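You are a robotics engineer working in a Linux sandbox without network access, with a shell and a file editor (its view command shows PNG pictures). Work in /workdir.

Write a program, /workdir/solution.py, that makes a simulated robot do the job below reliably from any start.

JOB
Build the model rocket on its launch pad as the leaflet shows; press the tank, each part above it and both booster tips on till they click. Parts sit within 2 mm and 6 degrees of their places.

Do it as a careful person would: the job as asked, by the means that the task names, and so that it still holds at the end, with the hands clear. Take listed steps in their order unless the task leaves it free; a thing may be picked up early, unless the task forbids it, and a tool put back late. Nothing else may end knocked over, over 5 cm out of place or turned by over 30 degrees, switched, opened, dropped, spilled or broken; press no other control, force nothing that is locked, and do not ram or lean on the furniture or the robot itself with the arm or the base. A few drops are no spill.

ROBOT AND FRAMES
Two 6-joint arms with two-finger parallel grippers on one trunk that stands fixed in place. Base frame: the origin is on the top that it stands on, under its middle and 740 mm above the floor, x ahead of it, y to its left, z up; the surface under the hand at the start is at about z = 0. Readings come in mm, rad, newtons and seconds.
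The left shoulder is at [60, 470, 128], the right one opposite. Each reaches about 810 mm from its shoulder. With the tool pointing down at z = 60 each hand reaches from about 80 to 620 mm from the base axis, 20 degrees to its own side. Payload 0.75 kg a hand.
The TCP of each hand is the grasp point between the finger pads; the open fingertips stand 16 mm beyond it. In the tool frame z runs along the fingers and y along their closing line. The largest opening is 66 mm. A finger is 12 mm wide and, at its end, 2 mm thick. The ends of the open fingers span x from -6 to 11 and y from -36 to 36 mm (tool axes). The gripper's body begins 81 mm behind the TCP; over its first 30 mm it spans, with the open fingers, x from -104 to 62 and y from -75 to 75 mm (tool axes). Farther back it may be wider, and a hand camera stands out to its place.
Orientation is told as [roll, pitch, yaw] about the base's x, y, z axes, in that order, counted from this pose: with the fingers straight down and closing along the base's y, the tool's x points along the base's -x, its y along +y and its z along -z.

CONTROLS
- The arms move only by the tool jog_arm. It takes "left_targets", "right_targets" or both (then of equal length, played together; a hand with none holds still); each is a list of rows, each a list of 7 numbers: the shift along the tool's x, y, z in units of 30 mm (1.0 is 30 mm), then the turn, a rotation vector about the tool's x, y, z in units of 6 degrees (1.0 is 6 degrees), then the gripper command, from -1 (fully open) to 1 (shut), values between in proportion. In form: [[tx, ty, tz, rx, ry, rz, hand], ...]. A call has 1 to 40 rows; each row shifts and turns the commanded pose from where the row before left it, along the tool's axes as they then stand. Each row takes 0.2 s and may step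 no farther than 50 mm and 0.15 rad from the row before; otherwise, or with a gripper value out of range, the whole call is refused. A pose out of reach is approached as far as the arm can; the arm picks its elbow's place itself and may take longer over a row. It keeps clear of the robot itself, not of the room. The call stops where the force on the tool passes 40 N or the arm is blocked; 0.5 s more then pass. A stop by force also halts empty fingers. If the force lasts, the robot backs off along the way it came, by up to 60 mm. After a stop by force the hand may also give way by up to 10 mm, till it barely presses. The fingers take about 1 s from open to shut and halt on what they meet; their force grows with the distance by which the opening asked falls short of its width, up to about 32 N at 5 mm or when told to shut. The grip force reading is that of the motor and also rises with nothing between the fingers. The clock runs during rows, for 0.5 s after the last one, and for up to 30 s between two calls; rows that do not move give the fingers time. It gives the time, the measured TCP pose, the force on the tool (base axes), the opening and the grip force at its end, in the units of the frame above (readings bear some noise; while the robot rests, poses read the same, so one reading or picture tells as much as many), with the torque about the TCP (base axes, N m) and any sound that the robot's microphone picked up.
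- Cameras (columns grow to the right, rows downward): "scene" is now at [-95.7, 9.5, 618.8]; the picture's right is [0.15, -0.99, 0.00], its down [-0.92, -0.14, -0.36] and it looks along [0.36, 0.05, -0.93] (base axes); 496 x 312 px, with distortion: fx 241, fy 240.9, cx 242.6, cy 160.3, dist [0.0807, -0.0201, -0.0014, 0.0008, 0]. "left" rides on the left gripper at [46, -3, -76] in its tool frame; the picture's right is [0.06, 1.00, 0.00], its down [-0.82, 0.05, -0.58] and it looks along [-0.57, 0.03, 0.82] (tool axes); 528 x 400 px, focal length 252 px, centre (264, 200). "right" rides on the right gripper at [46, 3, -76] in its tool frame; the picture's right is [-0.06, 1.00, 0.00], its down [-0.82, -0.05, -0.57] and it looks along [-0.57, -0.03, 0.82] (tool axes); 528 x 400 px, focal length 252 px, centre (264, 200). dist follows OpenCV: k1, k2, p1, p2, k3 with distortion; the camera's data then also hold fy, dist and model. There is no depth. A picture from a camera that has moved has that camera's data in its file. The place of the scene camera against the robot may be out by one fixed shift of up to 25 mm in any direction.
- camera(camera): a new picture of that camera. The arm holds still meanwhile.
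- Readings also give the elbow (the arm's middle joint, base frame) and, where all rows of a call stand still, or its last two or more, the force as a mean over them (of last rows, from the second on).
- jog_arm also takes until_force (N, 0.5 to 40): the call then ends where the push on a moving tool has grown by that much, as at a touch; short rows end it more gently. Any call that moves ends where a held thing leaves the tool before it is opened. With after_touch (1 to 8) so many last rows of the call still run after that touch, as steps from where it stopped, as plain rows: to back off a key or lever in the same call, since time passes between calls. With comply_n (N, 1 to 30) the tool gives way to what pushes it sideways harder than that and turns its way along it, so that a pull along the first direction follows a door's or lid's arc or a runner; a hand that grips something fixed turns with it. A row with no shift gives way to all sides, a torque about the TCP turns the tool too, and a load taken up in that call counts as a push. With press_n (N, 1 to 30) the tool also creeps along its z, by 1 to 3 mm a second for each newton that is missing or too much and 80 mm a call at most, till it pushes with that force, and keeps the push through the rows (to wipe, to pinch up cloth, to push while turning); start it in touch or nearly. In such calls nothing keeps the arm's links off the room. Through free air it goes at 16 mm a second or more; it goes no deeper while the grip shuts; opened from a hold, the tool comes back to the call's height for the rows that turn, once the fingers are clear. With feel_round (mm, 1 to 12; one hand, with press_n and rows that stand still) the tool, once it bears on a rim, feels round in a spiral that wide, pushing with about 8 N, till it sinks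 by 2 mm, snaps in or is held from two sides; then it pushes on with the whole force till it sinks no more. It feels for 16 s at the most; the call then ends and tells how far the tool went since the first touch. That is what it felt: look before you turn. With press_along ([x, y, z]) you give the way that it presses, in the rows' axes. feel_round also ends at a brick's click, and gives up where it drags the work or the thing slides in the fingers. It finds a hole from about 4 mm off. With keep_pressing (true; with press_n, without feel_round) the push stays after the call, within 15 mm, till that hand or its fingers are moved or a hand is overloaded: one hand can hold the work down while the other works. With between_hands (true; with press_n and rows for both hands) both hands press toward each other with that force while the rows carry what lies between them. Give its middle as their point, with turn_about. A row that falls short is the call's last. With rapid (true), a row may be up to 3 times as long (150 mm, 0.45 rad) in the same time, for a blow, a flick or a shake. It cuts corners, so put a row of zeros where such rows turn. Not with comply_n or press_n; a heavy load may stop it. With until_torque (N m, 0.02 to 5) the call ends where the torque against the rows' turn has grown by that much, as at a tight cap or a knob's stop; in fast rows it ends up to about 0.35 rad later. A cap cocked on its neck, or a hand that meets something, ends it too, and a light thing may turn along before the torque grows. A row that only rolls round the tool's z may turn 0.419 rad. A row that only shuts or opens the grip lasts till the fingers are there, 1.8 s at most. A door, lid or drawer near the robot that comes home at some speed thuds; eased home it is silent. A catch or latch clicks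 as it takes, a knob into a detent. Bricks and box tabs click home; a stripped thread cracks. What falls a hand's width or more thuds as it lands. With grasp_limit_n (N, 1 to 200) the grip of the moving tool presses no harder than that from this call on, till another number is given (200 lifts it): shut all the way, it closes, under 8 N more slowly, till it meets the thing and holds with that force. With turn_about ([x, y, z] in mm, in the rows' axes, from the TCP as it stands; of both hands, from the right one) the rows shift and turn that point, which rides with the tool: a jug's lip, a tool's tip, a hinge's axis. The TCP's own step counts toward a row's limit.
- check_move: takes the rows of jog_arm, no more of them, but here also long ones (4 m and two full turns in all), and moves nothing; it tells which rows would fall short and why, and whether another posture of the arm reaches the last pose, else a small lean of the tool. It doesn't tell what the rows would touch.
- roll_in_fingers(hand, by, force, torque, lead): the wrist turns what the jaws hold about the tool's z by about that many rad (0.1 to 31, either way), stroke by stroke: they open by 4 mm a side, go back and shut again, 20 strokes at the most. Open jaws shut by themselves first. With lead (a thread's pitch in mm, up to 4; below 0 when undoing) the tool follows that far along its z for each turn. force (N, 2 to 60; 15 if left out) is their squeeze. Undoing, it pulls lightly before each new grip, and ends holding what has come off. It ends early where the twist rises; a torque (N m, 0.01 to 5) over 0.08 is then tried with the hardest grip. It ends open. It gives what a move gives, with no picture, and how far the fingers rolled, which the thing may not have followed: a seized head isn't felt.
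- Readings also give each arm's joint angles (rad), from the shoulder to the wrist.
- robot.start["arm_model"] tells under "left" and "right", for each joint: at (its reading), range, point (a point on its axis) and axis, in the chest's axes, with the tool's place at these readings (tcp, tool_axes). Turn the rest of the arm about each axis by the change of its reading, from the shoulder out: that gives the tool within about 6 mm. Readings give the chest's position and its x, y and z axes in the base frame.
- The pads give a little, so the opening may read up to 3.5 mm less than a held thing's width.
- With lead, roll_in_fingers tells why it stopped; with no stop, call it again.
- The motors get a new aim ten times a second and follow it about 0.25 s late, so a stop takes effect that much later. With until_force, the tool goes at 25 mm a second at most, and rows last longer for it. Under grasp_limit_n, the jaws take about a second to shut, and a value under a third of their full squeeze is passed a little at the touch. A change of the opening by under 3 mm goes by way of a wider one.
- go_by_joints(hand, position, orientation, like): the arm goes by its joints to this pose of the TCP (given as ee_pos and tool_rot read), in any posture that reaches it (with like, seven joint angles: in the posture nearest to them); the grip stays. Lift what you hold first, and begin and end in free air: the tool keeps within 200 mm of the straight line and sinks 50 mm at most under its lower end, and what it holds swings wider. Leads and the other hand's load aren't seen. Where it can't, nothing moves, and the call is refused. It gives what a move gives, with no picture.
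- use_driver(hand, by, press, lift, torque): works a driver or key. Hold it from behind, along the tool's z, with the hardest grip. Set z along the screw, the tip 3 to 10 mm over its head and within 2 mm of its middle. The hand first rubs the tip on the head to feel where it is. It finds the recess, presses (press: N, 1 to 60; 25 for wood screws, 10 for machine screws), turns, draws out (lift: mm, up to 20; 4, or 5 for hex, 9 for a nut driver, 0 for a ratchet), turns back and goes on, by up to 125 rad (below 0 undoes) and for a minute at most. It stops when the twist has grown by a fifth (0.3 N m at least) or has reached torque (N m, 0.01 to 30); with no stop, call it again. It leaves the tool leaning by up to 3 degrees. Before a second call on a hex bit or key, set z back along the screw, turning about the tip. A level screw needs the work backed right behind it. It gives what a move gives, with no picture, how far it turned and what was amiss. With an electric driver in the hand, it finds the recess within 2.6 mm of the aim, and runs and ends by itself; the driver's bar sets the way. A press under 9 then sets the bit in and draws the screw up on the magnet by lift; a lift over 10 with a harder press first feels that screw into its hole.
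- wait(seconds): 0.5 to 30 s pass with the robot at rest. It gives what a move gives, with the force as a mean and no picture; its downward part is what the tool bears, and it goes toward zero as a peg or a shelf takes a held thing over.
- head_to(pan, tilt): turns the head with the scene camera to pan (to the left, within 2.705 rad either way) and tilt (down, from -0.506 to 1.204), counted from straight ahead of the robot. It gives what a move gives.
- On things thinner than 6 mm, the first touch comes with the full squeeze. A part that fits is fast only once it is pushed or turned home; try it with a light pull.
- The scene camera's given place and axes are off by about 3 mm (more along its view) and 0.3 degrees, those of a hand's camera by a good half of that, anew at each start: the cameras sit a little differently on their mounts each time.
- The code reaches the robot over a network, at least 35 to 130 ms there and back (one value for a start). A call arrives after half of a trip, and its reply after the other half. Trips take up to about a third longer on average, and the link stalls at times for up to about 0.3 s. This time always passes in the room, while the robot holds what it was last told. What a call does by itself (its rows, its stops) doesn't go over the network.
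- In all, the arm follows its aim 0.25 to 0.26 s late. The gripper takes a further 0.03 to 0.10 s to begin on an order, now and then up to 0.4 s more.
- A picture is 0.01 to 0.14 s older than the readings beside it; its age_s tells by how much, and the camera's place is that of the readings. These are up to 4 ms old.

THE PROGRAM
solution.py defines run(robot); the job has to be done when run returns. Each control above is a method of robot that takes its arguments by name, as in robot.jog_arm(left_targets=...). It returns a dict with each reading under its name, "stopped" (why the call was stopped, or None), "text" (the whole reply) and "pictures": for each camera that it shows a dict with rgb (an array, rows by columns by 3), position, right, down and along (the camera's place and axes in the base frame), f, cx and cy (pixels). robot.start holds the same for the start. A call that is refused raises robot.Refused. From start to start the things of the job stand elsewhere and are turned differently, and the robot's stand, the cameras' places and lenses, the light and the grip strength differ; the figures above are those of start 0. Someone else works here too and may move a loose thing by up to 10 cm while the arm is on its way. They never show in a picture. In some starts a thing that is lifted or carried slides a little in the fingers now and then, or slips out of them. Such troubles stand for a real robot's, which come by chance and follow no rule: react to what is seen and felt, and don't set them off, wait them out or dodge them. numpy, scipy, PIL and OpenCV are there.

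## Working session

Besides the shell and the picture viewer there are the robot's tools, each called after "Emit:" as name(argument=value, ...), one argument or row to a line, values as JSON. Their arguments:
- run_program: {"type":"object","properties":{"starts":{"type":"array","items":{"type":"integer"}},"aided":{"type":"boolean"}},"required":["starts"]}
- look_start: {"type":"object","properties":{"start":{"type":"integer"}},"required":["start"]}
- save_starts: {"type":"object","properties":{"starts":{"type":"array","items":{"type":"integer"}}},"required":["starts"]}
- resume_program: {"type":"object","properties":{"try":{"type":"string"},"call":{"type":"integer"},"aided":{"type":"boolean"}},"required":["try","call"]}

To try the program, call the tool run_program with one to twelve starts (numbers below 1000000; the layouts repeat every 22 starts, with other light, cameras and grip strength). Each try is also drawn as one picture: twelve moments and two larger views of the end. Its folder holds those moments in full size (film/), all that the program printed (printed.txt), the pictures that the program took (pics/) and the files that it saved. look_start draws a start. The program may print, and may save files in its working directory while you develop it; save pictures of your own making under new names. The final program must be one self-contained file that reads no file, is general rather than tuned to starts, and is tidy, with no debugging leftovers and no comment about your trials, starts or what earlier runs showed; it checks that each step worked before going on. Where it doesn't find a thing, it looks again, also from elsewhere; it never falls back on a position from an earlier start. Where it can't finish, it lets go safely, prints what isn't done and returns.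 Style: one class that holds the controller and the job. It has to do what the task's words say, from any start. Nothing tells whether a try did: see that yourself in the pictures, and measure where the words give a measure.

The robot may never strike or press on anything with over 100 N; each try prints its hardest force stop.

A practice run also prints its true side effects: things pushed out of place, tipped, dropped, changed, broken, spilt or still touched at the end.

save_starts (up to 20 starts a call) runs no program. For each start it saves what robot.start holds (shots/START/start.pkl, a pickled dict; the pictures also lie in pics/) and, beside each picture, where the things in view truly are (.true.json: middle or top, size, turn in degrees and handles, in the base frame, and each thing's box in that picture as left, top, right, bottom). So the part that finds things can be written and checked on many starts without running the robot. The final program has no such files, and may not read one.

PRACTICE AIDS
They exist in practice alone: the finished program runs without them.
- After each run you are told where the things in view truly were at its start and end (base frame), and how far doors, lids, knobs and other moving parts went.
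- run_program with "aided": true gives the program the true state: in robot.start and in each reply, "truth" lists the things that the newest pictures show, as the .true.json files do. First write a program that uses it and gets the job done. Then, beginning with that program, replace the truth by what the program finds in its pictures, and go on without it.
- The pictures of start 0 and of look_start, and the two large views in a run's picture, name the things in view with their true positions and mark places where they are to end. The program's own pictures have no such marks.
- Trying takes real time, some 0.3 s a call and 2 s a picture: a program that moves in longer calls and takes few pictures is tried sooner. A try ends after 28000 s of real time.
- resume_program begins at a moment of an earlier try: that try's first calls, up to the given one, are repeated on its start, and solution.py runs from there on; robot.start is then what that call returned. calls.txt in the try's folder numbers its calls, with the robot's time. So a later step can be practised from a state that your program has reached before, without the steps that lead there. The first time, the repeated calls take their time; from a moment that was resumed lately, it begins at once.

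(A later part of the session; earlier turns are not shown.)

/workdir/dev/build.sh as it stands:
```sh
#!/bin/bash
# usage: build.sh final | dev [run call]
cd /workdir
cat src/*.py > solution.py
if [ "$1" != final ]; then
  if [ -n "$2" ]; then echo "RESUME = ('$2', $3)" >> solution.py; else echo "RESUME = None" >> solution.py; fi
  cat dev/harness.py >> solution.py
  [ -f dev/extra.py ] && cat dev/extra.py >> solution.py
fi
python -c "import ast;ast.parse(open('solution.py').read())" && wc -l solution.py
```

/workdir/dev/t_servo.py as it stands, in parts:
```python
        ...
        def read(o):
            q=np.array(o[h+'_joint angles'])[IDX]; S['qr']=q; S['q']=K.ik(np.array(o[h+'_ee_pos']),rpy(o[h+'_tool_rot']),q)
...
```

```bash
cd /workdir; cat src/g_class1.py src/g_class2.py
```

```text
class RocketBuilder:
    """Drives the two arms, keeps track of the things on the table, and builds the rocket."""

    def __init__(self, robot):
        self.robot = robot
        self.readings = dict(robot.start)
        self.heard = ""
        self.arms = [self.new_arm(hand, 18 * index) for index, hand in enumerate(("left", "right"))]
        offsets = np.array([0.9, 1.0, 1.0, 2.0, 2.0, 1.5]) * DEG
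        flex = np.array([0.01, 1.5, 2.0, 8.0, 8.0, 0.01]) * DEG
        mount = np.array([1.5, 1.5, 1.5, 0.4 * DEG, 0.4 * DEG, 0.4 * DEG])
        self.covariance = np.diag(np.tile(np.r_[offsets, flex, mount], 2) ** 2)
        self.things = []
        self.rocket = None
        self.mounted = []
        self.scene_shift = np.zeros(3)

    def new_arm(self, hand, slot):
        model, chest = self.readings["arm_model"][hand], np.array(self.readings["chest position"])
        _, shoulder, elbow, _, wrist, _ = np.array(model["point"])[JOINTS] + chest
        tool = read_frame(self.readings, hand)
        arm = Record(hand=hand, slots=slice(slot, slot + 18), shoulder=shoulder,
                     lengths=[length(elbow - shoulder), length(wrist - elbow), length(model["tcp"] + chest - wrist)],
                     limits=np.array(model["range"])[JOINTS].T, errors=np.zeros(18),
                     camera=inverse(tool) @ camera_frame(self.readings["pictures"][hand]),
                     direction=np.zeros(6), bias=np.zeros(6), command=tool, in_step=False,
                     opening=FULL_OPENING, held=None, grip=None, parked=False, calibrated=False)
        arm.joints = arm.goal = backward(arm, tool)[0]
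        return arm

    # ------------------------------------------------------------------------ moving the arms

    def call(self, control, **arguments):
        """Runs a control of the robot and takes in its readings."""
        reply = getattr(self.robot, control)(**arguments)
        self.readings.update(reply)
        self.heard += reply["text"]
        for arm in self.arms:
            joints = backward(arm, read_frame(self.readings, arm.hand))[0]
            drift = np.r_[np.zeros(12), np.full(3, 0.5), np.full(3, 0.002)] ** 2 * length(joints - arm.joints)
            self.covariance[arm.slots, arm.slots] += np.diag(drift)
            arm.joints = joints
        return reply

    def tool(self, arm):
        return true_tool(arm, arm.joints)[0]

    def width(self, arm):
        return self.readings[f"{arm.hand}_grip_width"]

    def send(self, arm, frames, **options):
        """Commands these tool frames in turn; tells whether the arm got through them all."""
        grip, rows = 1 - 2 * arm.opening / FULL_OPENING, []
        for frame in frames:
            start, twist = arm.command, twist_between(arm.command, frame)
            pieces = int(max(length(twist[:3]) / 48, length(twist[3:]) / 0.145)) + 1
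            for piece in range(pieces):
                reached = nudge(start, twist * (piece + 1) / pieces)
                step = inverse(arm.command) @ reached
                rows.append(np.r_[step[:3, 3] / 30, rotvec(step[:3, :3]) / (6 * DEG), grip].tolist())
                arm.command = reached
        for first in range(0, len(rows), 40):
            reply = self.call("jog_arm", **{f"{arm.hand}_targets": rows[first:first + 40]}, **options)
            if reply["stopped"] or "out of reach" in reply["text"]:
                arm.command, arm.goal, arm.in_step = read_frame(self.readings, arm.hand), arm.joints, False
                return False
        return True

    def get_in_step(self, arm):
        """Gives the robot an absolute aim, after a stop has left its aim unknown."""
        arm.bias, arm.direction, arm.goal = np.zeros(6), np.zeros(6), arm.joints
        frame = forward(arm, motor_aim(arm, arm.joints, arm.direction))[0]
        try:
            self.call("go_by_joints", hand=arm.hand, position=frame[:3, 3].tolist(),
                      orientation=Rotation.from_matrix(frame[:3, :3] @ TOOL_DOWN).as_euler("xyz").tolist(),
                      like=list(self.readings[f"{arm.hand}_joint angles"]))
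        except self.robot.Refused:
            pass
        arm.command, arm.in_step = frame, True

    def follow(self, arm, legs, step=35, learn=True, **options):
        """Moves along legs (lists of joint readings), easing into and out of each."""
        frames = []
        for leg in legs:
            leg = np.vstack([arm.goal, leg])
            tools = [forward(arm, joints)[0] for joints in leg]
            twists = [twist_between(a, b) for a, b in zip(tools, tools[1:])]
            effort = np.cumsum([0] + [max(length(t[:3]) / step, length(t[3:]) / 0.125, 1e-6) for t in twists])
            speeds = np.ones(int(effort[-1]) + 2)
            speeds[0], speeds[-2:] = 0.6, (0.7, 0.3)
            for progress in np.cumsum(speeds) / speeds.sum() * effort[-1]:
                joints = np.array([np.interp(progress, effort, column) for column in leg.T])
                arm.direction = np.clip(arm.direction + (joints - arm.goal) / 0.0015, -1, 1)
                arm.goal = joints
                frames.append(forward(arm, motor_aim(arm, joints, arm.direction))[0])
        arm.parked = False
        arrived = self.send(arm, frames, **options)
        if arrived and learn:
            arm.bias = np.clip(arm.bias + 0.6 * np.abs(arm.direction) * (arm.goal - arm.joints), -0.03, 0.03)
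            arm.direction[(arm.goal - arm.joints) * arm.direction < -0.003] = 0
            arm.goal = arm.joints
        return arrived

    def line(self, arm, start, end):
        """Joint readings along a straight move of the tool."""
        twist = twist_between(start, end)
        count = int(max(length(twist[:3]) / 20, length(twist[3:]) / 0.15)) + 1
        return [joints_for(arm, nudge(start, twist * (index + 1) / count))[0] for index in range(count)]

    def glide(self, arm, target, step=20, **options):
        return self.follow(arm, [self.line(arm, true_tool(arm, arm.goal)[0], target)], step, **options)

    def settle(self, arm, target, tolerance, point=PINCH):
        """Glides to a frame and corrects till a point of the tool is that close sideways."""
        for _ in range(5):
            if not self.glide(arm, target, step=15):
                raise RuntimeError(f"the {arm.hand} arm was stopped")
            miss = apply(self.tool(arm), point) - apply(target, point)
            if length(miss[:2]) < tolerance and abs(miss[2]) < tolerance + 0.7:
                break

    def set_opening(self, arm, opening):
        arm.opening = min(opening, FULL_OPENING)
        self.send(arm, [arm.command] * 2)

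    # ------------------------------------------------------------------------- keeping clear

    def clearance(self, arm, joints, opening, load=None, ignore=()):
        """The least distance from the arm and its load (points in the tool frame) to the room."""
        tool, places, _ = forward(arm, joints + arm.errors[:6])
        balls = hand_balls(opening)
        fingers = balls[:, 3] == 0
        balls[:, :3] = apply(tool, balls[:, :3])
        distances = [(robot_distance(balls[:-3, :3], [each.shoulder for each in self.arms]) - balls[:-3, 3]).min() + 4,
                     (balls[:, 2] - balls[:, 3] + 10 * fingers).min()]
        balls = np.vstack([balls, np.c_[np.linspace(places[2], places[4], 7), np.full(7, 40)]])
        if load is not None:
            balls = np.vstack([balls, np.c_[apply(tool, load), np.zeros(len(load))]])
            distances += [robot_distance(balls[-len(load):, :3], [each.shoulder for each in self.arms]).min(),
                          balls[-len(load):, 2].min()]
        distances += [shape_distance(thing.shape, thing.frame, balls) for thing in self.things
                      if thing is not arm.held and not any(thing is other for other in ignore)]
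        return min(distances)

    def within_limits(self, arm, joints):
        return ((joints > arm.limits[0] + 0.06) & (joints < arm.limits[1] - 0.06)).all() and joints[4] > SAFE_WRIST_BEND

    def travel(self, arm, target):
        """Goes up, across and down to a frame, as low as keeps the arm and its load clear."""
        if not arm.in_step:
            self.get_in_step(arm)
        for other in self.arms:
            if other is not arm and not other.parked and target is not None:
                self.travel(other, None)
        parking = target is None
        if parking:
            target = pose(TOOL_DOWN, (arm.shoulder[0] + 230, arm.shoulder[1], 240))
        load = None if arm.held is None else apply(arm.grip, arm.held.shape.corners[::2])
        start, routes = self.tool(arm), []
        low, high = sorted((start[2, 3], target[2, 3]))
        for level in (low, high, high + 40, high + 90, max(high, 150) + 140):
            ends = [shift(UP * max(level - frame[2, 3], 0)) @ frame for frame in (start, target)]
            first, last = (joints_for(arm, frame)[0] for frame in ends)
            drawn_in = np.r_[(first[0] + last[0]) / 2, -0.35, 1.75, 0, 1.7, (first[5] + last[5]) / 2]
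            for corners in ([first, last], [first, drawn_in, last])[:1 + (level > high)]:
                across = np.vstack([np.linspace(a, b, int(np.abs(b - a).dot((20, 15, 15, 3, 8, 3))) + 2)[1:]
                                    for a, b in zip(corners, corners[1:])])
                rise, fall = self.line(arm, start, ends[0]), self.line(arm, ends[1], target)
                gaps = [self.clearance(arm, joints, arm.opening, load) for joints in (rise[-1], *across)]
                detour = level - low + 60 * (len(corners) - 2)
                legs = [rise] * (level > start[2, 3] + 1) + [across] + [fall] * (level > target[2, 3] + 1)
                routes.append((min(*gaps, 22) - detour / 40, legs))
            if max(route[0] for route in routes) >= 22 - (level + 40 - low) / 40:
                break
        if not self.follow(arm, max(routes, key=lambda route: route[0])[1]):
            raise RuntimeError(f"the {arm.hand} arm was stopped on its way")
        arm.parked = parking

    # ------------------------------------------------------------------ keeping track of things

    def add_thing(self, kind, frame):
        size = len(self.covariance)
        self.covariance = np.pad(self.covariance, (0, 6))
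        thing = Record(kind=kind, shape=SHAPES[kind], slots=slice(size, size + 6))
        self.things.append(thing)
        self.place_roughly(thing, frame)
        return thing

    def place_roughly(self, thing, frame, spread=20, turn=0.5):
        """Forgets what was known of a thing's place but for this rough frame."""
        thing.frame = frame
        self.covariance[thing.slots] = self.covariance[:, thing.slots] = 0
        self.covariance[thing.slots, thing.slots] = np.diag(np.array([spread, spread, 0.4, 0.004, 0.004, turn]) ** 2)

    def relative_jacobian(self, arm, thing):
        """How the filter's errors move a thing as the arm's camera sees it."""
        tool, jacobian = true_tool(arm, arm.joints)
        result = np.zeros((6, len(self.covariance)))
        result[:, arm.slots] = -carried_to(thing.frame[:3, 3] - tool[:3, 3]) @ jacobian
        result[:, thing.slots] = np.eye(6)
        return result

    def absorb(self, arm, thing, fit):
        """Updates the arms' errors and the things' places with an edge fit."""
        jacobian = self.relative_jacobian(arm, thing)
        lever = carried_to(fit.frame[:3, 3] - apply(fit.frame, thing.shape.middle))
        floor = lever @ np.diag(np.array([0.35, 0.35, 0.5, 0.008, 0.008, 0.008]) ** 2) @ lever.T
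        soften = np.linalg.inv(np.eye(6) + fit.information @ floor)
        information = soften @ fit.information
        pull = information @ twist_between(thing.frame, fit.frame) + soften @ fit.pull
        cross = self.covariance @ jacobian.T
        gain = cross @ np.linalg.inv(np.eye(6) + information @ jacobian @ cross)
        change = gain @ pull
        self.covariance -= gain @ information @ cross.T
        self.covariance = (self.covariance + self.covariance.T) / 2
        for each in self.arms:
            each.errors = each.errors + change[each.slots]
        for each in self.things:
            each.frame = nudge(each.frame, change[each.slots])

    def hand_view(self, arm, picture=None):
        """A new picture of the hand's camera, or the given one placed by the newest estimates."""
        picture = picture or self.robot.camera(camera=arm.hand)["pictures"][arm.hand]
        view = make_view(picture, self.tool(arm) @ arm.camera)
        view.picture = picture
        return view

    def aim_view(self, arm, view, target):
        """Places the view by the newest estimates and lists what may hide the target in it."""
        tool = self.tool(arm)
        view.frame = tool @ arm.camera
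        if arm.held is not None:
            arm.held.frame = tool @ arm.grip
        near = [thing for thing in self.things if thing is not target
                and length(thing.frame[:2, 3] - target.frame[:2, 3]) < 150]
        view.blockers = [(fingers_shape(self.width(arm)), tool, 2.0)] + [(thing.shape, thing.frame, 1.0) for thing in near]

    def colour_share(self, view, shape, frame):
        """How well the colours inside the shape's outline agree with it."""
        masks, shares = colour_masks(view), []
        for colour, corners in shape.patches:
            points = apply(frame, 0.65 * corners + 0.35 * corners.mean(0))
            columns, rows = project(view, points[unblocked(view, points)]).round().astype(int).T
            allowed = {each for each, _ in shape.patches} | {"pale" if colour in ("white", "grey") else colour}
            shares += list(np.max([masks[each][rows, columns] for each in allowed], 0))
        return np.mean(shares) if shares else 0.0

    def good_fit(self, view, thing, fit):
        return fit.score > 0.4 and fit.matched > 20 and self.colour_share(view, thing.shape, fit.frame) > 0.5

    def relative_covariance(self, arm, thing):
        jacobian = self.relative_jacobian(arm, thing)
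        return jacobian @ self.covariance @ jacobian.T + np.diag(np.array([0.7, 0.7, 0.7, 0.007, 0.007, 0.01]) ** 2)

    def locate(self, arm, view, thing, radius=130):
        """Finds a thing in the view, where it was or within a radius; tells whether that worked."""
        self.aim_view(arm, view, thing)
        covariance = self.relative_covariance(arm, thing)
        known = covariance[0, 0] + covariance[1, 1] < 6 ** 2
        if known:
            fit = fit_edges(view, thing.shape, thing.frame, thing.frame, covariance)
            if self.good_fit(view, thing, fit) and length(fit.frame[:2, 3] - thing.frame[:2, 3]) < 7:
                self.absorb(arm, thing, fit)
                return True
        if not radius:
            return False
        covariance += np.diag(np.array([30, 30, 0, 0, 0, 0.5]) ** 2)
        fits = [fit_edges(view, thing.shape, start, start, covariance) for start in self.guesses(view, thing, radius)]
        fits = [fit for fit in fits if self.good_fit(view, thing, fit)]
        if not fits:
            return False
        best = max(fits, key=lambda fit: fit.score)
        turn = best.frame[:3, :3] @ thing.frame[:3, :3].T
        level = shift(-thing.frame[:3, 3] * (1, 1, 0)) @ thing.frame
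        self.place_roughly(thing, upright(*best.frame[:2, 3], 0, np.arctan2(turn[1, 0], turn[0, 0])) @ level, 40)
        self.absorb(arm, thing, best)
        return True

    def guesses(self, view, thing, radius):
        """Frames near a thing's last place where the colours suit it."""
        shape, (x, y, _) = thing.shape, apply(thing.frame, thing.shape.middle)
        same = [other for other in self.things if other is not thing and other.kind != "rack"]
        masks = without(view, [(other.shape, other.frame) for other in same if other.kind != thing.kind])
        rest = shift(-thing.frame[:3, 3] * (1, 1, 0)) @ thing.frame
        outline_turns = {"fin": 24, "tank": 24}.get(thing.kind, 12 if shape is not SHAPES[thing.kind] else 1)
        rests = [turned @ rest for turned in turned_frames(outline_turns)]
        frames = []
        for score, frame in colour_search(view, masks, shape, rests, (x - radius, x + radius, y - radius, y + radius)):
            centre = apply(frame, shape.middle)
            taken = any(other.kind == thing.kind and length(apply(other.frame, shape.middle) - centre) < 22 for other in same)
            if score > 0.3 and not taken and length(centre[:2] - (x, y)) < 1.4 * radius:
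                frames.append(frame)
        if thing.kind in ("pad", "tail"):
            return [frame @ turned for frame in frames[:1] for turned in turned_frames(12, np.pi)]
        return frames[:3]

    def check_grip(self, arm, view):
        """Measures how the held part sits in the fingers; tells whether it is still there."""
        thing = arm.held
        if self.width(arm) < 0.5 * PARTS[thing.kind].width:
            return False
        self.aim_view(arm, view, thing)
        del view.blockers[1:]
        tool = self.tool(arm)
        spread = carried_to(thing.frame[:3, 3] - apply(tool, PINCH)) @ np.kron(np.eye(2), tool[:3, :3])
        covariance = spread @ np.diag(np.array([3, 2, 3, 1.2 * DEG, 5 * DEG, 3 * DEG]) ** 2) @ spread.T
        fit = fit_edges(view, thing.shape, thing.frame, thing.frame, covariance, (8, 4, 2, 1, 0.5))
        if fit.score < 0.5:
            slips = [nudge(thing.frame, np.r_[-UP * drop, tool[:3, 1] * swing * DEG], apply(tool, PINCH))
                     for drop in (-4, 0, 4, 8, 13) for swing in (-10, 0, 10)]
            fit = max((fit_edges(view, thing.shape, slip, slip, covariance) for slip in slips), key=lambda each: each.matched)
        if not self.good_fit(view, thing, fit):
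            return False
        thing.frame, arm.grip = fit.frame, inverse(tool) @ fit.frame
        return True

    # ------------------------------------------------------------------------------ the survey

    def scene_view(self):
        picture = self.robot.camera(camera="scene")["pictures"]["scene"]
        view = make_view(picture, shift(self.scene_shift) @ camera_frame(picture))
        masks = colour_masks(view)
        table = cv2.erode((masks["table"] > 0.5).astype(np.uint8), np.ones((5, 5)))
        on_table = np.zeros(table.shape, np.float32)
        fill_outline(on_table, cv2.findNonZero(table), 1)
        for mask in masks.values():
            mask *= cv2.dilate(on_table, np.ones((5, 5)))
        return view

    def survey(self):
        """Finds everything roughly with the scene camera."""
        view = self.scene_view()
        searches = [("leaflet", LEAFLET_FOOT, [upright(yaw=yaw * DEG) for yaw in range(-48, 49, 4)]),
                    ("pad", SHAPES["pad"], turned_frames(1)), ("tank", SHAPES["tank"], turned_frames(15, np.pi)),
                    ("rack", FULL_RACK, turned_frames(45)), ("stand", SHAPES["stand"], turned_frames(15, np.pi))]
        searches += [(kind, SHAPES[kind], turned_frames(1))
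                     for kind in ("tail", "booster", "booster", "upper stage", "nose", "adapter", "tip", "tip")]
        for kind, shape, rests in searches:
            masks = without(view, [(thing.shape, thing.frame) for thing in self.things])
            score, frame = colour_search(view, masks, shape, rests, TABLE_AREA)[0]
            self.add_thing(kind, frame)
            if kind == "rack":
                for y in (-69, -23, 23, 69):
                    self.add_thing("fin", frame @ shift((-24.5, y, 5)))
        self.rocket = next(thing for thing in self.things if thing.kind == "pad")
```

```bash
cd /workdir; cat src/g_class3.py src/g_class4.py; cat dev/harness.py dev/fake.py dev/util.py
```

```text
    # -------------------------------------------------------------------------------- planning

    def reach_cost(self, arm, tool, rise):
        """The strain of holding the tool here and `rise` above, or infinity if out of reach."""
        joints, spare = backward(arm, tool)
        above, spare_above = backward(arm, shift(UP * rise) @ tool)
        spare = min(spare, spare_above)
        if spare < 8 or not (self.within_limits(arm, joints) and self.within_limits(arm, above)):
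            return np.inf
        slant = np.arccos(np.clip(-tool[2, 2], -1, 1))
        return (2 * max(1 - spare / 70, 0) ** 2 + 0.08 * joints[5] ** 2 + 3 * max(abs(joints[5]) - 2.7, 0)
                + 2.5 * slant ** 2 + 0.5 * joints[3] ** 2)

    def best_turn(self, arm, kind, frame, grasp, rise, opening, bound=np.inf):
        """Of the turns in which a part looks the same, the best to hold it in: (cost, frame)."""
        frames = [frame @ turned for turned in turned_frames(PARTS[kind].symmetry)]
        costs = [self.reach_cost(arm, each @ grasp, rise) for each in frames]
        best = (np.inf, None)
        for index in np.argsort(costs):
            if costs[index] >= min(best[0], bound):
                break
            tool = frames[index] @ grasp
            gap = min(self.clearance(arm, joints_for(arm, shift(UP * up) @ tool)[0], opening) for up in (0, rise / 2))
            cost = costs[index] + max(7 - gap, 0) ** 2 / 8
            if cost < best[0]:
                best = (cost, frames[index])
        return best

    def working_opening(self, kind):
        return min(PARTS[kind].width + 20, FULL_OPENING)

    def plan_for(self, thing, seat, arms):
        """The best arm and grasp to take a part to a seat."""
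        kind, best = thing.kind, Record(cost=np.inf)
        for lean in LEANS:
            for arm in arms:
                for turn in PARTS[kind].turns:
                    grasp = grasp_frame(kind, turn, lean)
                    cost = 3 * (kind == "fin" and turn == 180) + 0.3 * arm.parked
                    pick, frame = self.best_turn(arm, kind, thing.frame, grasp, 40, self.working_opening(kind), best.cost - cost)
                    if cost + pick < best.cost:
                        cost += pick
                        cost += self.best_turn(arm, kind, self.rocket.frame @ seat, grasp, PARTS[kind].entry + 15,
                                               PARTS[kind].width + 10, best.cost - cost)[0]
                        if cost < best.cost:
                            best = Record(cost=cost, arm=arm, thing=thing, seat=seat, grasp=inverse(thing.frame) @ frame @ grasp)
        return best

    def free_seats(self, kind):
        return [seat for seat in PARTS[kind].seats if not any(seat is used for _, used in self.mounted)]

    def plan(self, kind):
        """The next part of a kind with its seat, chosen so that the others can follow."""
        things, seats = [thing for thing in self.things if thing.kind == kind], self.free_seats(kind)
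        plans = [[self.plan_for(thing, seat, self.arms) for seat in seats] for thing in things]
        rows, columns = linear_sum_assignment([[min(plan.cost, 1e3) for plan in row] for row in plans])
        return min((plans[row][column] for row, column in zip(rows, columns)), key=lambda plan: plan.cost)

    # --------------------------------------------------------------------------------- the job

    def look_at(self, arm, thing, tool):
        self.travel(arm, tool)
        return self.locate(arm, self.hand_view(arm), thing)

    def overview(self, arm, thing, distance, yaws, tilt=25):
        """The least awkward frame from which the camera sees a thing from that far."""
        middle, options = apply(thing.frame, thing.shape.middle), []
        for yaw in yaws:
            for lean in (0, 15, 30, 45, -15):
                turn = rot(UP * yaw) @ rot((0, -lean * DEG, 0)) @ TOOL_DOWN
                sight = turn @ rot((0, -tilt * DEG, 0)) @ UP
                tool = pose(turn, middle - distance * sight - turn @ arm.camera[:3, 3])
                cost = self.reach_cost(arm, tool, 0) + 2 * abs(wrap(yaw - yaws[0]))
                if cost < np.inf:
                    cost += max(20 - self.clearance(arm, joints_for(arm, tool)[0], arm.opening), 0) ** 2 / 30
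                options.append((cost, tool))
        return min(options, key=lambda option: option[0])[1]

    def calibrate(self, arm):
        """Looks at the pad from three sides, which shows the errors of the arm's joints."""
        toward = self.rocket.frame[:2, 3] - arm.shoulder[:2]
        for turn, distance in ((0.0, 230), (-1.3, 200), (1.3, 200)):
            yaw = np.arctan2(toward[1], toward[0]) + turn
            self.look_at(arm, self.rocket, self.overview(arm, self.rocket, distance, yaw + np.array([0, 0.4, -0.4]), 30))
        arm.calibrated = True

    def pick(self, plan):
        arm, thing = plan.arm, plan.thing
        arm.opening = FULL_OPENING
        tool = thing.frame @ plan.grasp
        yaw = np.arctan2(-tool[0, 1], tool[1, 1])
        if not self.look_at(arm, thing, self.overview(arm, thing, 200, yaw + np.array([0, 0.5, -0.5, 1.2, -1.2]))):
            raise RuntimeError(f"the {thing.kind} is not to be seen")
        plan = self.plan_for(thing, plan.seat, [arm])
        rise = thing.shape.height - PARTS[thing.kind].hold[2] + 20
        if not self.look_at(arm, thing, shift(UP * rise) @ thing.frame @ plan.grasp):
            raise RuntimeError(f"the {thing.kind} is not to be seen")
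        arm.opening = self.working_opening(thing.kind)
        self.settle(arm, shift(UP * (rise - 6)) @ thing.frame @ plan.grasp, 2.5)
        self.settle(arm, thing.frame @ plan.grasp, 1.2)
        self.set_opening(arm, 0)
        arm.held, arm.grip = thing, inverse(self.tool(arm)) @ thing.frame
        pinch = apply(inverse(arm.grip), PINCH)
        arm.grip = pose(rot((-np.arcsin(-arm.grip[1, 2]) * 0, 0, 0))) @ arm.grip
        arm.grip[1, 3] -= apply(arm.grip, PARTS[thing.kind].hold)[1]
        self.glide(arm, shift(UP * 25) @ self.tool(arm))

    def place(self, plan):
        arm, thing = plan.arm, plan.thing
        kind, entry = thing.kind, PARTS[thing.kind].entry
        seat = inverse(self.rocket.frame) @ self.best_turn(
            arm, kind, self.rocket.frame @ plan.seat, inverse(arm.grip), entry + 15, PARTS[kind].width + 10)[1]

        def tool_at(height):
            return self.rocket.frame @ shift(UP * height) @ seat @ inverse(arm.grip)

        def look():
            view = self.hand_view(arm)
            if not self.check_grip(arm, view):
                raise RuntimeError(f"the {kind} is not in the fingers")
            return self.locate(arm, view, self.rocket)

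        sides = [shift(UP * (entry + 22)) @ tool_at(0) @ shift((-8, y, 0)) for y in ((0,) if kind == "fin" else (65, -65))]
        self.travel(arm, min(sides, key=lambda tool: self.reach_cost(arm, tool, 0)
                             + max(15 - self.clearance(arm, joints_for(arm, tool)[0], PARTS[kind].width), 0)))
        look()
        self.glide(arm, tool_at(entry + 16))
        foot = apply(arm.grip, (0, 0, 0))
        self.settle(arm, tool_at(entry + 8), 1.5, foot)
        look()
        self.insert(arm, tool_at, kind)
        self.set_opening(arm, PARTS[kind].width + 12)
        arm.held = None
        thing.frame = self.rocket.frame @ seat
        self.glide(arm, shift(UP * (thing.shape.height - PARTS[kind].hold[2] + 25)) @ self.tool(arm))
        self.set_opening(arm, FULL_OPENING)
        self.things.remove(thing) if False else None
        self.things = [each for each in self.things if each is not thing]
        self.mounted.append((kind, plan.seat))
        self.rocket.shape = joined([(SHAPES["pad"], np.eye(4))] + [(SHAPES[k], s) for k, s in self.mounted])
        self.locate(arm, self.hand_view(arm), self.rocket)

    def insert(self, arm, tool_at, kind):
        entry, foot = PARTS[kind].entry, apply(arm.grip, (0, 0, 0))
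        self.settle(arm, tool_at(entry + 2.5), 0.6, foot)
        self.heard = ""
        heights = [entry - 3, entry - 7] + ([entry / 2, 8, 3] if entry > 15 else []) + [0, -3] + ([-6, -9, -12, -15, -18] if PARTS[kind].clicks else [])
        for height in heights:
            ok = self.glide(arm, tool_at(height), step=8, learn=False)
            miss = apply(self.tool(arm), foot) - apply(tool_at(0), foot)
            print("  ins", kind, height, miss.round(1), self.readings[f"{arm.hand}_wrist_force"], ok, "click" in self.heard)
            if not ok or "click" in self.heard or miss[2] - height > 14:
                break
        print("   ", self.readings["text"][-200:] if "click" in self.heard else "")
        arm.goal = arm.joints
        if arm.in_step:
            self.send(arm, [forward(arm, motor_aim(arm, arm.joints, 0 * arm.direction))[0]])

    def mount(self, kind):
        plan = self.plan(kind)
        if not plan.arm.calibrated:
            self.calibrate(plan.arm)
            plan = self.plan(kind)
        self.pick(plan)
        self.place(plan)

    def begin(self):
        for arm in self.arms:
            self.travel(arm, None)
        self.call("head_to", pan=0.0, tilt=1.2)
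        self.survey()

    def build(self):
        if self.rocket is None:
            self.begin()
        for kind in [kind for kind, each in PARTS.items() for _ in each.seats][len(self.mounted):]:
            self.mount(kind)
        for arm in self.arms:
            self.travel(arm, None)


def run(robot):
    cv2.setNumThreads(1)
    RocketBuilder(robot).build()


# ======== dev harness (not part of the final program)
import pickle as _pk, time as _time, traceback as _tb, copy as _copy, os as _os
np.set_printoptions(suppress=True, linewidth=200, precision=2)
_LOG = []; _N = [0]; _F = open("trace.txt", "w", buffering=1); _T = [0.0]
def note(*a): print(f"[{_N[0]} t{_T[0]:.0f}]", *a, file=_F)
_print = print
def print(*a, **k):
    if "file" in k: return _print(*a, **k)
    note(*a)
    if not str(a[0]).startswith(" "): _print(*a)
class _Proxy:
    def __init__(s, r): s._r = r; s.start = r.start; s.Refused = r.Refused
    def __getattr__(s, name):
        def f(**k):
            try: o = getattr(s._r, name)(**k)
            except s._r.Refused as e:
                _N[0] += 1; note("REFUSED", name, str(e)[:300]); raise
            _N[0] += 1; _T[0] = o.get("time", _T[0])
            d = dict(o)
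            if "pictures" in d: d["pictures"] = {c: {**p, "rgb": cv2.imencode(".png", p["rgb"])[1]} for c, p in d["pictures"].items()}
            _LOG.append(("call", _N[0], name, k, d))
            extra = [l for l in o["text"].split("\n") if any(w in l for w in ("click", "thud", "sound", "out of reach", "stopp"))]
            if o.get("stopped") or extra: note("!", name, o.get("stopped"), [l[:250] for l in extra])
            return o
        return f
def _deg(T): return np.r_[T[:3, 3], rotvec(T[:3, :3]) / DEG].round(1)
class _Dev(RocketBuilder):
    def _rec(s, what, arm, view, thing, ok, **k):
        _LOG.append(("fit", _N[0], what, dict(kind=thing.kind, mounted=list(s.mounted), frame=thing.frame.copy(), cam=s.tool(arm) @ arm.camera, tool=s.tool(arm), hand=arm.hand, width=s.width(arm), ok=ok, joints=arm.joints, errors=arm.errors, fit=s.__dict__.get("_fit"), cam0=view.frame.copy(), held=None if arm.held is None else (arm.held.kind, arm.grip.copy()), **k)))
    def good_fit(s, view, thing, fit):
        ok = RocketBuilder.good_fit(s, view, thing, fit)
        s._cands = s.__dict__.get("_cands", []) + [f"{fit.score:.2f}/{fit.matched:.0f}/{s.colour_share(view, thing.shape, fit.frame):.2f}"]
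        s._fit = fit
        return ok
    def absorb(s, arm, thing, fit):
        s._fit = fit; s._inn = twist_between(thing.frame, fit.frame) * [1, 1, 1, 1 / DEG, 1 / DEG, 1 / DEG]
        RocketBuilder.absorb(s, arm, thing, fit)
    def locate(s, arm, view, thing, *a, **k):
        s._cands = []; s._inn = None; t = _time.process_time(); before = thing.frame
        ok = RocketBuilder.locate(s, arm, view, thing, *a, **k)
        note("  locate", arm.hand[0], thing.kind, ok, _deg(thing.frame), "moved %.1f" % length(thing.frame[:3, 3] - before[:3, 3]), "inn", None if s._inn is None else s._inn.round(1), *s._cands[:4], "best %.2f" % s._fit.score if ok else "", "%.1fs" % (_time.process_time() - t))
        s._rec("locate", arm, view, thing, ok); return ok
    def check_grip(s, arm, view, *a, **k):
        s._cands = []; thing = arm.held; g = arm.grip
        ok = RocketBuilder.check_grip(s, arm, view, *a, **k)
        h = PARTS[thing.kind].hold
        note("  grip", thing.kind, ok, "w", s.width(arm), "hold", (apply(arm.grip, h) - PINCH).round(1), "axis", (arm.grip[:2, 2] / DEG).round(1), "chg", (apply(arm.grip, (0, 0, 0)) - apply(g, (0, 0, 0))).round(1), (rotvec(arm.grip[:3, :3] @ g[:3, :3].T) / DEG).round(1), *s._cands)
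        s._rec("grip", arm, view, thing, ok); return ok
    def settle(s, arm, target, tolerance, point=PINCH):
        n = _N[0]; r = RocketBuilder.settle(s, arm, target, tolerance, point)
        note("  settle", tolerance, _N[0] - n, (apply(s.tool(arm), point) - apply(target, point)).round(1), "bias", (arm.bias * 1000).round()); return r
    def plan(s, kind, *a, **k):
        t = _time.process_time(); p = RocketBuilder.plan(s, kind, *a, **k)
        if p.cost < np.inf: note("plan", kind, p.arm.hand, "cost %.1f" % p.cost, "at", p.thing.frame[:3, 3].round(), "lean", round(np.arcsin(np.clip(p.grasp[2, 0], -1, 1)) / DEG), "%.1fs" % (_time.process_time() - t))
        return p
    def mount(s, kind, *a, **k):
        st = {k: v for k, v in s.__dict__.items() if k not in ("robot", "readings") and not k.startswith("_")}
        _pk.dump(st, open(f"state_{_N[0]}.pkl", "wb")); note("==== step", len(s.mounted), kind, "cpu %.0f" % _time.process_time())
        return RocketBuilder.mount(s, kind, *a, **k)
def run(robot):
    cv2.setNumThreads(1); r = _Proxy(robot)
    if RESUME:
        b = _Dev.__new__(_Dev); b.__dict__.update(_pk.load(open(f"/workdir/runs/{RESUME[0]}/state_{RESUME[1]}.pkl", "rb"))); b.robot = r; _N[0] = RESUME[1]
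        b.readings = {}
        for e in _pk.load(open(f"/workdir/runs/{RESUME[0]}/log.pkl", "rb")):
            if e[0] == "call" and e[1] <= RESUME[1]: b.readings.update(e[4])
        _LOG.append(("call", _N[0], "resume", {}, {k: v for k, v in b.readings.items() if k != "pictures"}))
        for t in b.things: t.shape = joined([(SHAPES["pad"], np.eye(4))] + [(SHAPES[k], s) for k, s, *_ in b.mounted]) if t is b.rocket and b.mounted else SHAPES[t.kind]
        b.mounted = [(k, min(PARTS[k].seats, key=lambda q: length(q - s))) for k, s in b.mounted]
    else: b = _Dev(r)
    try: b.build()
    except Exception: note(_tb.format_exc()); _print(_tb.format_exc()[-600:])
    finally:
        note("errors", *[(a.errors * np.r_[np.full(12, 1 / DEG), 1, 1, 1, np.full(3, 1 / DEG)]).round(1) for a in b.arms], "cpu %.0f" % _time.process_time())
        _pk.dump(_LOG, open("log.pkl", "wb"))
# offline dry run: ideal robot, returns the start's pictures
import sys,pickle,os
os.makedirs('/tmp/fake',exist_ok=True); os.chdir('/tmp/fake')
exec(open('/workdir/solution.py').read())
class Fake:
    Refused=ValueError
    def __init__(s,n):
        s.start=pickle.load(open(f'/workdir/shots/{n}/start.pkl','rb')); s.T={h:read_frame(s.start,h) for h in('left','right')}; s.o={k:v for k,v in s.start.items() if k!='pictures'}
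    def rd(s):
        for h,T in s.T.items(): s.o[h+'_ee_pos']=T[:3,3].tolist(); s.o[h+'_tool_rot']=Rotation.from_matrix(T[:3,:3]@TOOL_DOWN).as_euler('xyz').tolist()
        return dict(s.o)
    def jog_arm(s,**k):
        for h in s.T:
            for r in k.get(h+'_targets',[]): s.T[h]=s.T[h]@pose(rot(np.array(r[3:6])*6*DEG),np.array(r[:3])*30); s.o['time']+=.2
        return s.rd()
    def go_by_joints(s,hand,position,orientation,like=None): s.T[hand]=pose(Rotation.from_euler('xyz',orientation).as_matrix()@TOOL_DOWN,position); return s.rd()
    def head_to(s,**k): return s.rd()
    def camera(s,camera): return dict(text='',pictures={camera:s.start['pictures'][camera]})
if __name__=='__main__':
    _Dev.locate=lambda *a,**k:True; _Dev.check_grip=lambda *a,**k:True
    run(Fake(int(sys.argv[1])))
import sys,pickle,json,glob,time
exec(''.join(open(f).read() for f in sorted(glob.glob('/workdir/src/[a-f]_*.py'))))
np.set_printoptions(suppress=True,linewidth=200,precision=2)
KIND={'launch pad':'pad','tail section':'tail','fin':'fin','fuel tank':'tank','booster':'booster','booster tip':'tip','stage adapter':'adapter','upper stage':'upper stage','nose cone':'nose','fin rack':'rack','booster stand':'stand','leaflet':'leaflet'}
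def true_frame(t):
    T=upright(*t['centre'][:2],t['foot_top_z'][0],t['yaw']*DEG); k=KIND[t['name']]
    return T@shift((-25,0,0)) if k=='fin' else T@upright(yaw=90*DEG)@shift((-96.5,0,0)) if k=='leaflet' else T@upright(yaw=90*DEG) if k=='rack' else T
def shot(n):
    s=pickle.load(open(f'/workdir/shots/{n}/start.pkl','rb')); out={}
    for f in sorted(glob.glob(f'/workdir/shots/{n}/pics/*.true.json')):
        for t in json.load(open(f))['things']: out[(t['name'],tuple(t['centre']))]=t
    return s,[(KIND[t['name']],true_frame(t)) for t in out.values()]
def draw(v,items,z=4,pad=15,box=None,flip=True):
    U=[project(v,apply(T,visible_edges(v,s,T)[0])) for s,T in items]; A=np.vstack(U)
    if box is None: box=(*np.maximum(A.min(0)-pad,0).astype(int),*(A.max(0)+pad).astype(int)) if len(A) else (0,0,528,400)
    im=cv2.resize(v.image[box[1]:box[3],box[0]:box[2],::-1].clip(0,255).astype(np.uint8),None,fx=z,fy=z,interpolation=cv2.INTER_CUBIC)
    for k,us in enumerate(U):
        for u in us: cv2.circle(im,tuple(np.round(((u-box[:2]+.5)*z-.5)*8).astype(int)),7,[(255,0,255),(255,255,0),(0,255,255)][k%3],-1,cv2.LINE_AA,3)
    return np.ascontiguousarray(im[::-1,::-1]) if flip else im
def tile(ims,out,cols=4,size=450,labels=None):
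    t=[]; H=max(int(size*i.shape[0]/max(i.shape[:2]))+1 for i in ims)
    for k,im in enumerate(ims):
        f=size/max(im.shape[:2]); im=cv2.resize(im,None,fx=f,fy=f,interpolation=cv2.INTER_AREA)[:H,:size]
        b=np.zeros((H,size,3),np.uint8); b[:im.shape[0],:im.shape[1]]=im
        if labels: cv2.putText(b,str(labels[k]),(3,16),0,0.5,(0,0,0),3,cv2.LINE_AA); cv2.putText(b,str(labels[k]),(3,16),0,0.5,(0,255,255),1,cv2.LINE_AA)
        t.append(b)
    while len(t)%cols: t.append(0*t[0])
    cv2.imwrite(out,np.vstack([np.hstack(t[j:j+cols]) for j in range(0,len(t),cols)]))
```

```bash
cd /workdir; python - <<'E'
import re
p='src/g_class1.py'; s=open(p).read()
s=s.replace("[:1 + (level > high)]","[:2 if level > high else 1]")
s=s.replace("legs = [rise] * (level > start[2, 3] + 1) + [across] + [fall] * (level > target[2, 3] + 1)","legs = [rise, across, fall][int(level < start[2, 3] + 1):2 + int(level > target[2, 3] + 1)]")
open(p,'w').write(s)
E
dev/build.sh dev; time python dev/fake.py 0; cat /tmp/fake/trace.txt | grep -v settle | grep -v " ins" | head -60
```

```text
1311 solution.py
[6 t5] ==== step 0 tail cpu 8
[6 t5] plan tail right cost 0.3 at [ 150. -251.    0.] lean 0 0.1s
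[12 t15] plan tail right cost 0.0 at [ 150. -251.    0.] lean 0 0.1s
[49 t33]     
[54 t35] ==== step 1 fin cpu 10
[54 t35] plan fin left cost 3.4 at [ 44. 260.   5.] lean 10 4.3s
[61 t49] plan fin left cost 3.1 at [ 44. 168.   5.] lean 10 3.9s
[94 t67]     
[99 t69] ==== step 2 fin cpu 21
[99 t69] plan fin left cost 3.3 at [ 44. 260.   5.] lean 10 2.3s
[132 t89]     
[137 t91] ==== step 3 fin cpu 25
[137 t91] plan fin left cost 3.8 at [ 44. 214.   5.] lean 10 1.1s
[170 t113]     
[175 t114] ==== step 4 fin cpu 29
[175 t114] plan fin left cost 6.5 at [ 44. 122.   5.] lean 0 0.3s
[208 t138]     
[213 t140] ==== step 5 tank cpu 31
[213 t140] plan tank right cost 0.7 at [  19. -200.    0.] lean 0 0.1s
[249 t172]     
[254 t174] ==== step 6 booster cpu 34
[254 t174] plan booster left cost 1.2 at [-50. 308.   0.] lean 0 4.0s
[288 t199]     
[293 t201] ==== step 7 booster cpu 41
[293 t201] plan booster left cost 1.0 at [247. 144.   0.] lean 0 1.1s
[330 t221]     
[335 t223] ==== step 8 tip cpu 45
[335 t223] plan tip left cost 0.5 at [315. 259.   0.] lean 0 3.4s
[374 t242]     
[379 t244] ==== step 9 tip cpu 50
[379 t244] plan tip left cost 0.6 at [325. 168.   0.] lean 0 0.9s
[418 t264]     
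[423 t265] ==== step 10 adapter cpu 53
[423 t265] plan adapter left cost 0.6 at [300. -40.   0.] lean -10 0.9s
[459 t285]     
[464 t287] ==== step 11 upper stage cpu 56
[464 t287] plan upper stage right cost 0.3 at [ 238. -123.    0.] lean 0 0.2s
[504 t311]     
[509 t313] ==== step 12 nose cpu 58
[509 t313] plan nose right cost 1.1 at [ 159. -375.    0.] lean 10 1.1s
[544 t334]     
[551 t342] errors [0. 0. 0. 0. 0. 0. 0. 0. 0. 0. 0. 0. 0. 0. 0. 0. 0. 0.] [0. 0. 0. 0. 0. 0. 0. 0. 0. 0. 0. 0. 0. 0. 0. 0. 0. 0.] cpu 62
real	1m6.494s
user	1m0.945s
sys	0m1.008s
```

Emit:
run_program(
  starts=[0,1,2],
)

```text
start 0: the program ran to its end; ended at 56 s after 27 calls; force stops 0; side effects: rk tail is still touched; picture: runs/009_start0/film.png
truly, at the start (base frame, mm): launch pad middle [139.0, -16.0, 18.0], turned -91.0 degrees; tail section middle [155.0, -255.0, 36.0], turned -50.0 degrees; fin middle [77.0, 248.0, 32.0], turned -1.0 degrees; fin middle [76.0, 202.0, 32.0], turned -1.0 degrees; fin middle [76.0, 156.0, 32.0], turned -1.0 degrees; fin middle [75.0, 110.0, 32.0], turned -1.0 degrees; booster middle [252.0, 135.0, 48.0], turned 26.0 degrees; booster middle [-43.0, 296.0, 48.0], turned -6.0 degrees; fuel tank middle [27.0, -206.0, 34.0], turned -91.0 degrees; booster tip middle [317.0, 248.0, 15.0], turned -132.0 degrees; booster tip middle [318.0, 155.0, 15.0], turned -142.0 degrees; stage adapter middle [305.0, -47.0, 16.0], turned -56.0 degrees; upper stage middle [243.0, -130.0, 25.0], turned 90.0 degrees; nose cone middle [167.0, -378.0, 24.0], turned 14.0 degrees; leaflet middle [489.0, 84.0, 133.0], turned -91.0 degrees; booster stand middle [244.0, 245.0, 18.0], turned -90.0 degrees
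truly, at the end (base frame, mm): launch pad middle [139.0, -16.0, 18.0], turned -91.0 degrees; tail section middle [79.0, 16.0, 77.0], turned -13.0 degrees; fin middle [77.0, 248.0, 32.0], turned -1.0 degrees; fin middle [76.0, 202.0, 32.0], turned -1.0 degrees; fin middle [76.0, 156.0, 32.0], turned -1.0 degrees; fin middle [75.0, 110.0, 32.0], turned -1.0 degrees; booster middle [252.0, 135.0, 48.0], turned 26.0 degrees; booster middle [-43.0, 296.0, 48.0], turned -6.0 degrees; fuel tank middle [27.0, -206.0, 34.0], turned -91.0 degrees; booster tip middle [317.0, 248.0, 15.0], turned -132.0 degrees; booster tip middle [318.0, 155.0, 15.0], turned -142.0 degrees; stage adapter middle [305.0, -47.0, 16.0], turned -56.0 degrees; nose cone middle [167.0, -378.0, 24.0], turned 14.0 degrees; fin rack middle [75.0, 179.0, 8.0], turned -91.0 degrees; booster stand middle [244.0, 245.0, 18.0], turned -90.0 degrees; leaflet middle [489.0, 84.0, 133.0], turned -91.0 degrees
^^^
  File "solution.py", line 1180, in place
    self.insert(arm, tool_at, kind)
    ~~~~~~~~~~~^^^^^^^^^^^^^^^^^^^^
  File "solution.py", line 1194, in insert
    self.settle(arm, tool_at(entry + 2.5), 0.6, foot)
    ~~~~~~~~~~~^^^^^^^^^^^^^^^^^^^^^^^^^^^^^^^^^^^^^^
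  File "solution.py", line 1286, in settle
    n = _N[0]; r = RocketBuilder.settle(s, arm, target, tolerance, point)
                   ~~~~~~~~~~~~~~~~~~~~^^^^^^^^^^^^^^^^^^^^^^^^^^^^^^^^^^
  File "solution.py", line 820, in settle
    raise RuntimeError(f"the {arm.hand} arm was stopped")
RuntimeError: the right arm was stopped

start 1: the program ran to its end; ended at 290 s after 179 calls; force stops 0; side effects: rk tank is still touched; picture: runs/009_start1/film.png
truly, at the start (base frame, mm): launch pad middle [156.0, 17.0, 18.0], turned -93.0 degrees; tail section middle [15.0, -143.0, 36.0], turned 9.0 degrees; fin middle [140.0, 329.0, 32.0], turned 2.0 degrees; fin middle [141.0, 283.0, 32.0], turned 2.0 degrees; fin middle [143.0, 237.0, 32.0], turned 2.0 degrees; fin middle [144.0, 191.0, 32.0], turned 2.0 degrees; booster middle [306.0, -47.0, 48.0], turned 129.0 degrees; booster middle [319.0, 42.0, 48.0], turned -60.0 degrees; fuel tank middle [155.0, -143.0, 34.0], turned 51.0 degrees; booster tip middle [248.0, 129.0, 15.0], turned -23.0 degrees; booster tip middle [8.0, 199.0, 15.0], turned 144.0 degrees; stage adapter middle [22.0, -290.0, 16.0], turned 90.0 degrees; upper stage middle [270.0, -221.0, 25.0], turned 9.0 degrees; nose cone middle [144.0, -311.0, 24.0], turned -69.0 degrees; leaflet middle [487.0, 3.0, 133.0], turned -84.0 degrees; booster stand middle [244.0, 295.0, 18.0], turned -90.0 degrees
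truly, at the end (base frame, mm): launch pad middle [156.0, 17.0, 18.0], turned -93.0 degrees; tail section middle [156.0, 17.0, 52.0], turned -93.0 degrees; fin middle [125.0, -11.0, 49.0], turned -138.0 degrees; fin middle [128.0, 49.0, 49.0], turned 132.0 degrees; fin middle [188.0, 45.0, 49.0], turned 42.0 degrees; fin middle [185.0, -15.0, 49.0], turned -48.0 degrees; booster middle [306.0, -47.0, 48.0], turned 129.0 degrees; booster middle [319.0, 42.0, 48.0], turned -60.0 degrees; fuel tank middle [163.0, -6.0, 140.0], turned 169.0 degrees; booster tip middle [248.0, 129.0, 15.0], turned -23.0 degrees; booster tip middle [8.0, 199.0, 15.0], turned 144.0 degrees; stage adapter middle [22.0, -290.0, 16.0], turned 90.0 degrees; upper stage middle [270.0, -221.0, 25.0], turned 9.0 degrees; nose cone middle [144.0, -311.0, 24.0], turned -69.0 degrees; booster stand middle [244.0, 295.0, 18.0], turned -90.0 degrees; fin rack middle [140.0, 263.0, 8.0], turned -88.0 degrees
 ~~~~~~~~~~~~~~~~~~~^^^^^^^^^^^^^^^^^^
  File "solution.py", line 1214, in mount
    self.place(plan)
    ~~~~~~~~~~^^^^^^
  File "solution.py", line 1178, in place
    self.settle(arm, tool_at(entry + 8), 1.5, foot)
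    ~~~~~~~~~~~^^^^^^^^^^^^^^^^^^^^^^^^^^^^^^^^^^^^
  File "solution.py", line 1286, in settle
    n = _N[0]; r = RocketBuilder.settle(s, arm, target, tolerance, point)
                   ~~~~~~~~~~~~~~~~~~~~^^^^^^^^^^^^^^^^^^^^^^^^^^^^^^^^^^
  File "solution.py", line 820, in settle
    raise RuntimeError(f"the {arm.hand} arm was stopped")
RuntimeError: the right arm was stopped

start 2: the program ran to its end; ended at 243 s after 146 calls; force stops 0; side effects: rk fin3 is still touched; picture: runs/009_start2/film.png
truly, at the start (base frame, mm): launch pad middle [174.0, -51.0, 18.0], turned -96.0 degrees; tail section middle [313.0, -161.0, 36.0], turned -151.0 degrees; fin middle [103.0, 220.0, 32.0], turned 1.0 degrees; fin middle [104.0, 174.0, 32.0], turned 1.0 degrees; fin middle [105.0, 128.0, 32.0], turned 1.0 degrees; fin middle [106.0, 82.0, 32.0], turned 1.0 degrees; booster middle [3.0, 189.0, 48.0], turned 84.0 degrees; booster middle [288.0, 99.0, 48.0], turned 73.0 degrees; fuel tank middle [161.0, -220.0, 34.0], turned -65.0 degrees; booster tip middle [176.0, 199.0, 15.0], turned 76.0 degrees; booster tip middle [158.0, 362.0, 15.0], turned -159.0 degrees; stage adapter middle [307.0, -244.0, 16.0], turned -173.0 degrees; upper stage middle [313.0, -57.0, 25.0], turned 0.0 degrees; nose cone middle [271.0, -381.0, 24.0], turned 174.0 degrees; leaflet middle [469.0, 26.0, 133.0], turned -92.0 degrees; booster stand middle [244.0, 245.0, 18.0], turned -90.0 degrees
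truly, at the end (base frame, mm): launch pad middle [174.0, -52.0, 18.0], turned -96.0 degrees; tail section middle [174.0, -51.0, 52.0], turned -96.0 degrees; fin middle [148.0, -18.0, 49.0], turned 129.0 degrees; fin middle [302.0, 35.0, 25.0], turned 35.0 degrees; fin middle [141.0, -78.0, 49.0], turned -141.0 degrees; fin middle [182.0, -66.0, 117.0], turned -101.0 degrees; booster middle [3.0, 189.0, 48.0], turned 84.0 degrees; booster middle [288.0, 99.0, 48.0], turned 73.0 degrees; fuel tank middle [161.0, -220.0, 34.0], turned -65.0 degrees; booster tip middle [176.0, 199.0, 15.0], turned 76.0 degrees; booster tip middle [158.0, 362.0, 15.0], turned -159.0 degrees; upper stage middle [313.0, -57.0, 25.0], turned 0.0 degrees; nose cone middle [271.0, -381.0, 24.0], turned 174.0 degrees; fin rack middle [103.0, 154.0, 8.0], turned -89.0 degrees; leaflet middle [469.0, 26.0, 133.0], turned -92.0 degrees; booster stand middle [244.0, 245.0, 18.0], turned -90.0 degrees
 ~~~~~~~~~~~~~~~~~~~^^^^^^^^^^^^^^^^^^
  File "solution.py", line 1214, in mount
    self.place(plan)
    ~~~~~~~~~~^^^^^^
  File "solution.py", line 1178, in place
    self.settle(arm, tool_at(entry + 8), 1.5, foot)
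    ~~~~~~~~~~~^^^^^^^^^^^^^^^^^^^^^^^^^^^^^^^^^^^^
  File "solution.py", line 1286, in settle
    n = _N[0]; r = RocketBuilder.settle(s, arm, target, tolerance, point)
                   ~~~~~~~~~~~~~~~~~~~~^^^^^^^^^^^^^^^^^^^^^^^^^^^^^^^^^^
  File "solution.py", line 820, in settle
    raise RuntimeError(f"the {arm.hand} arm was stopped")
RuntimeError: the right arm was stopped
```

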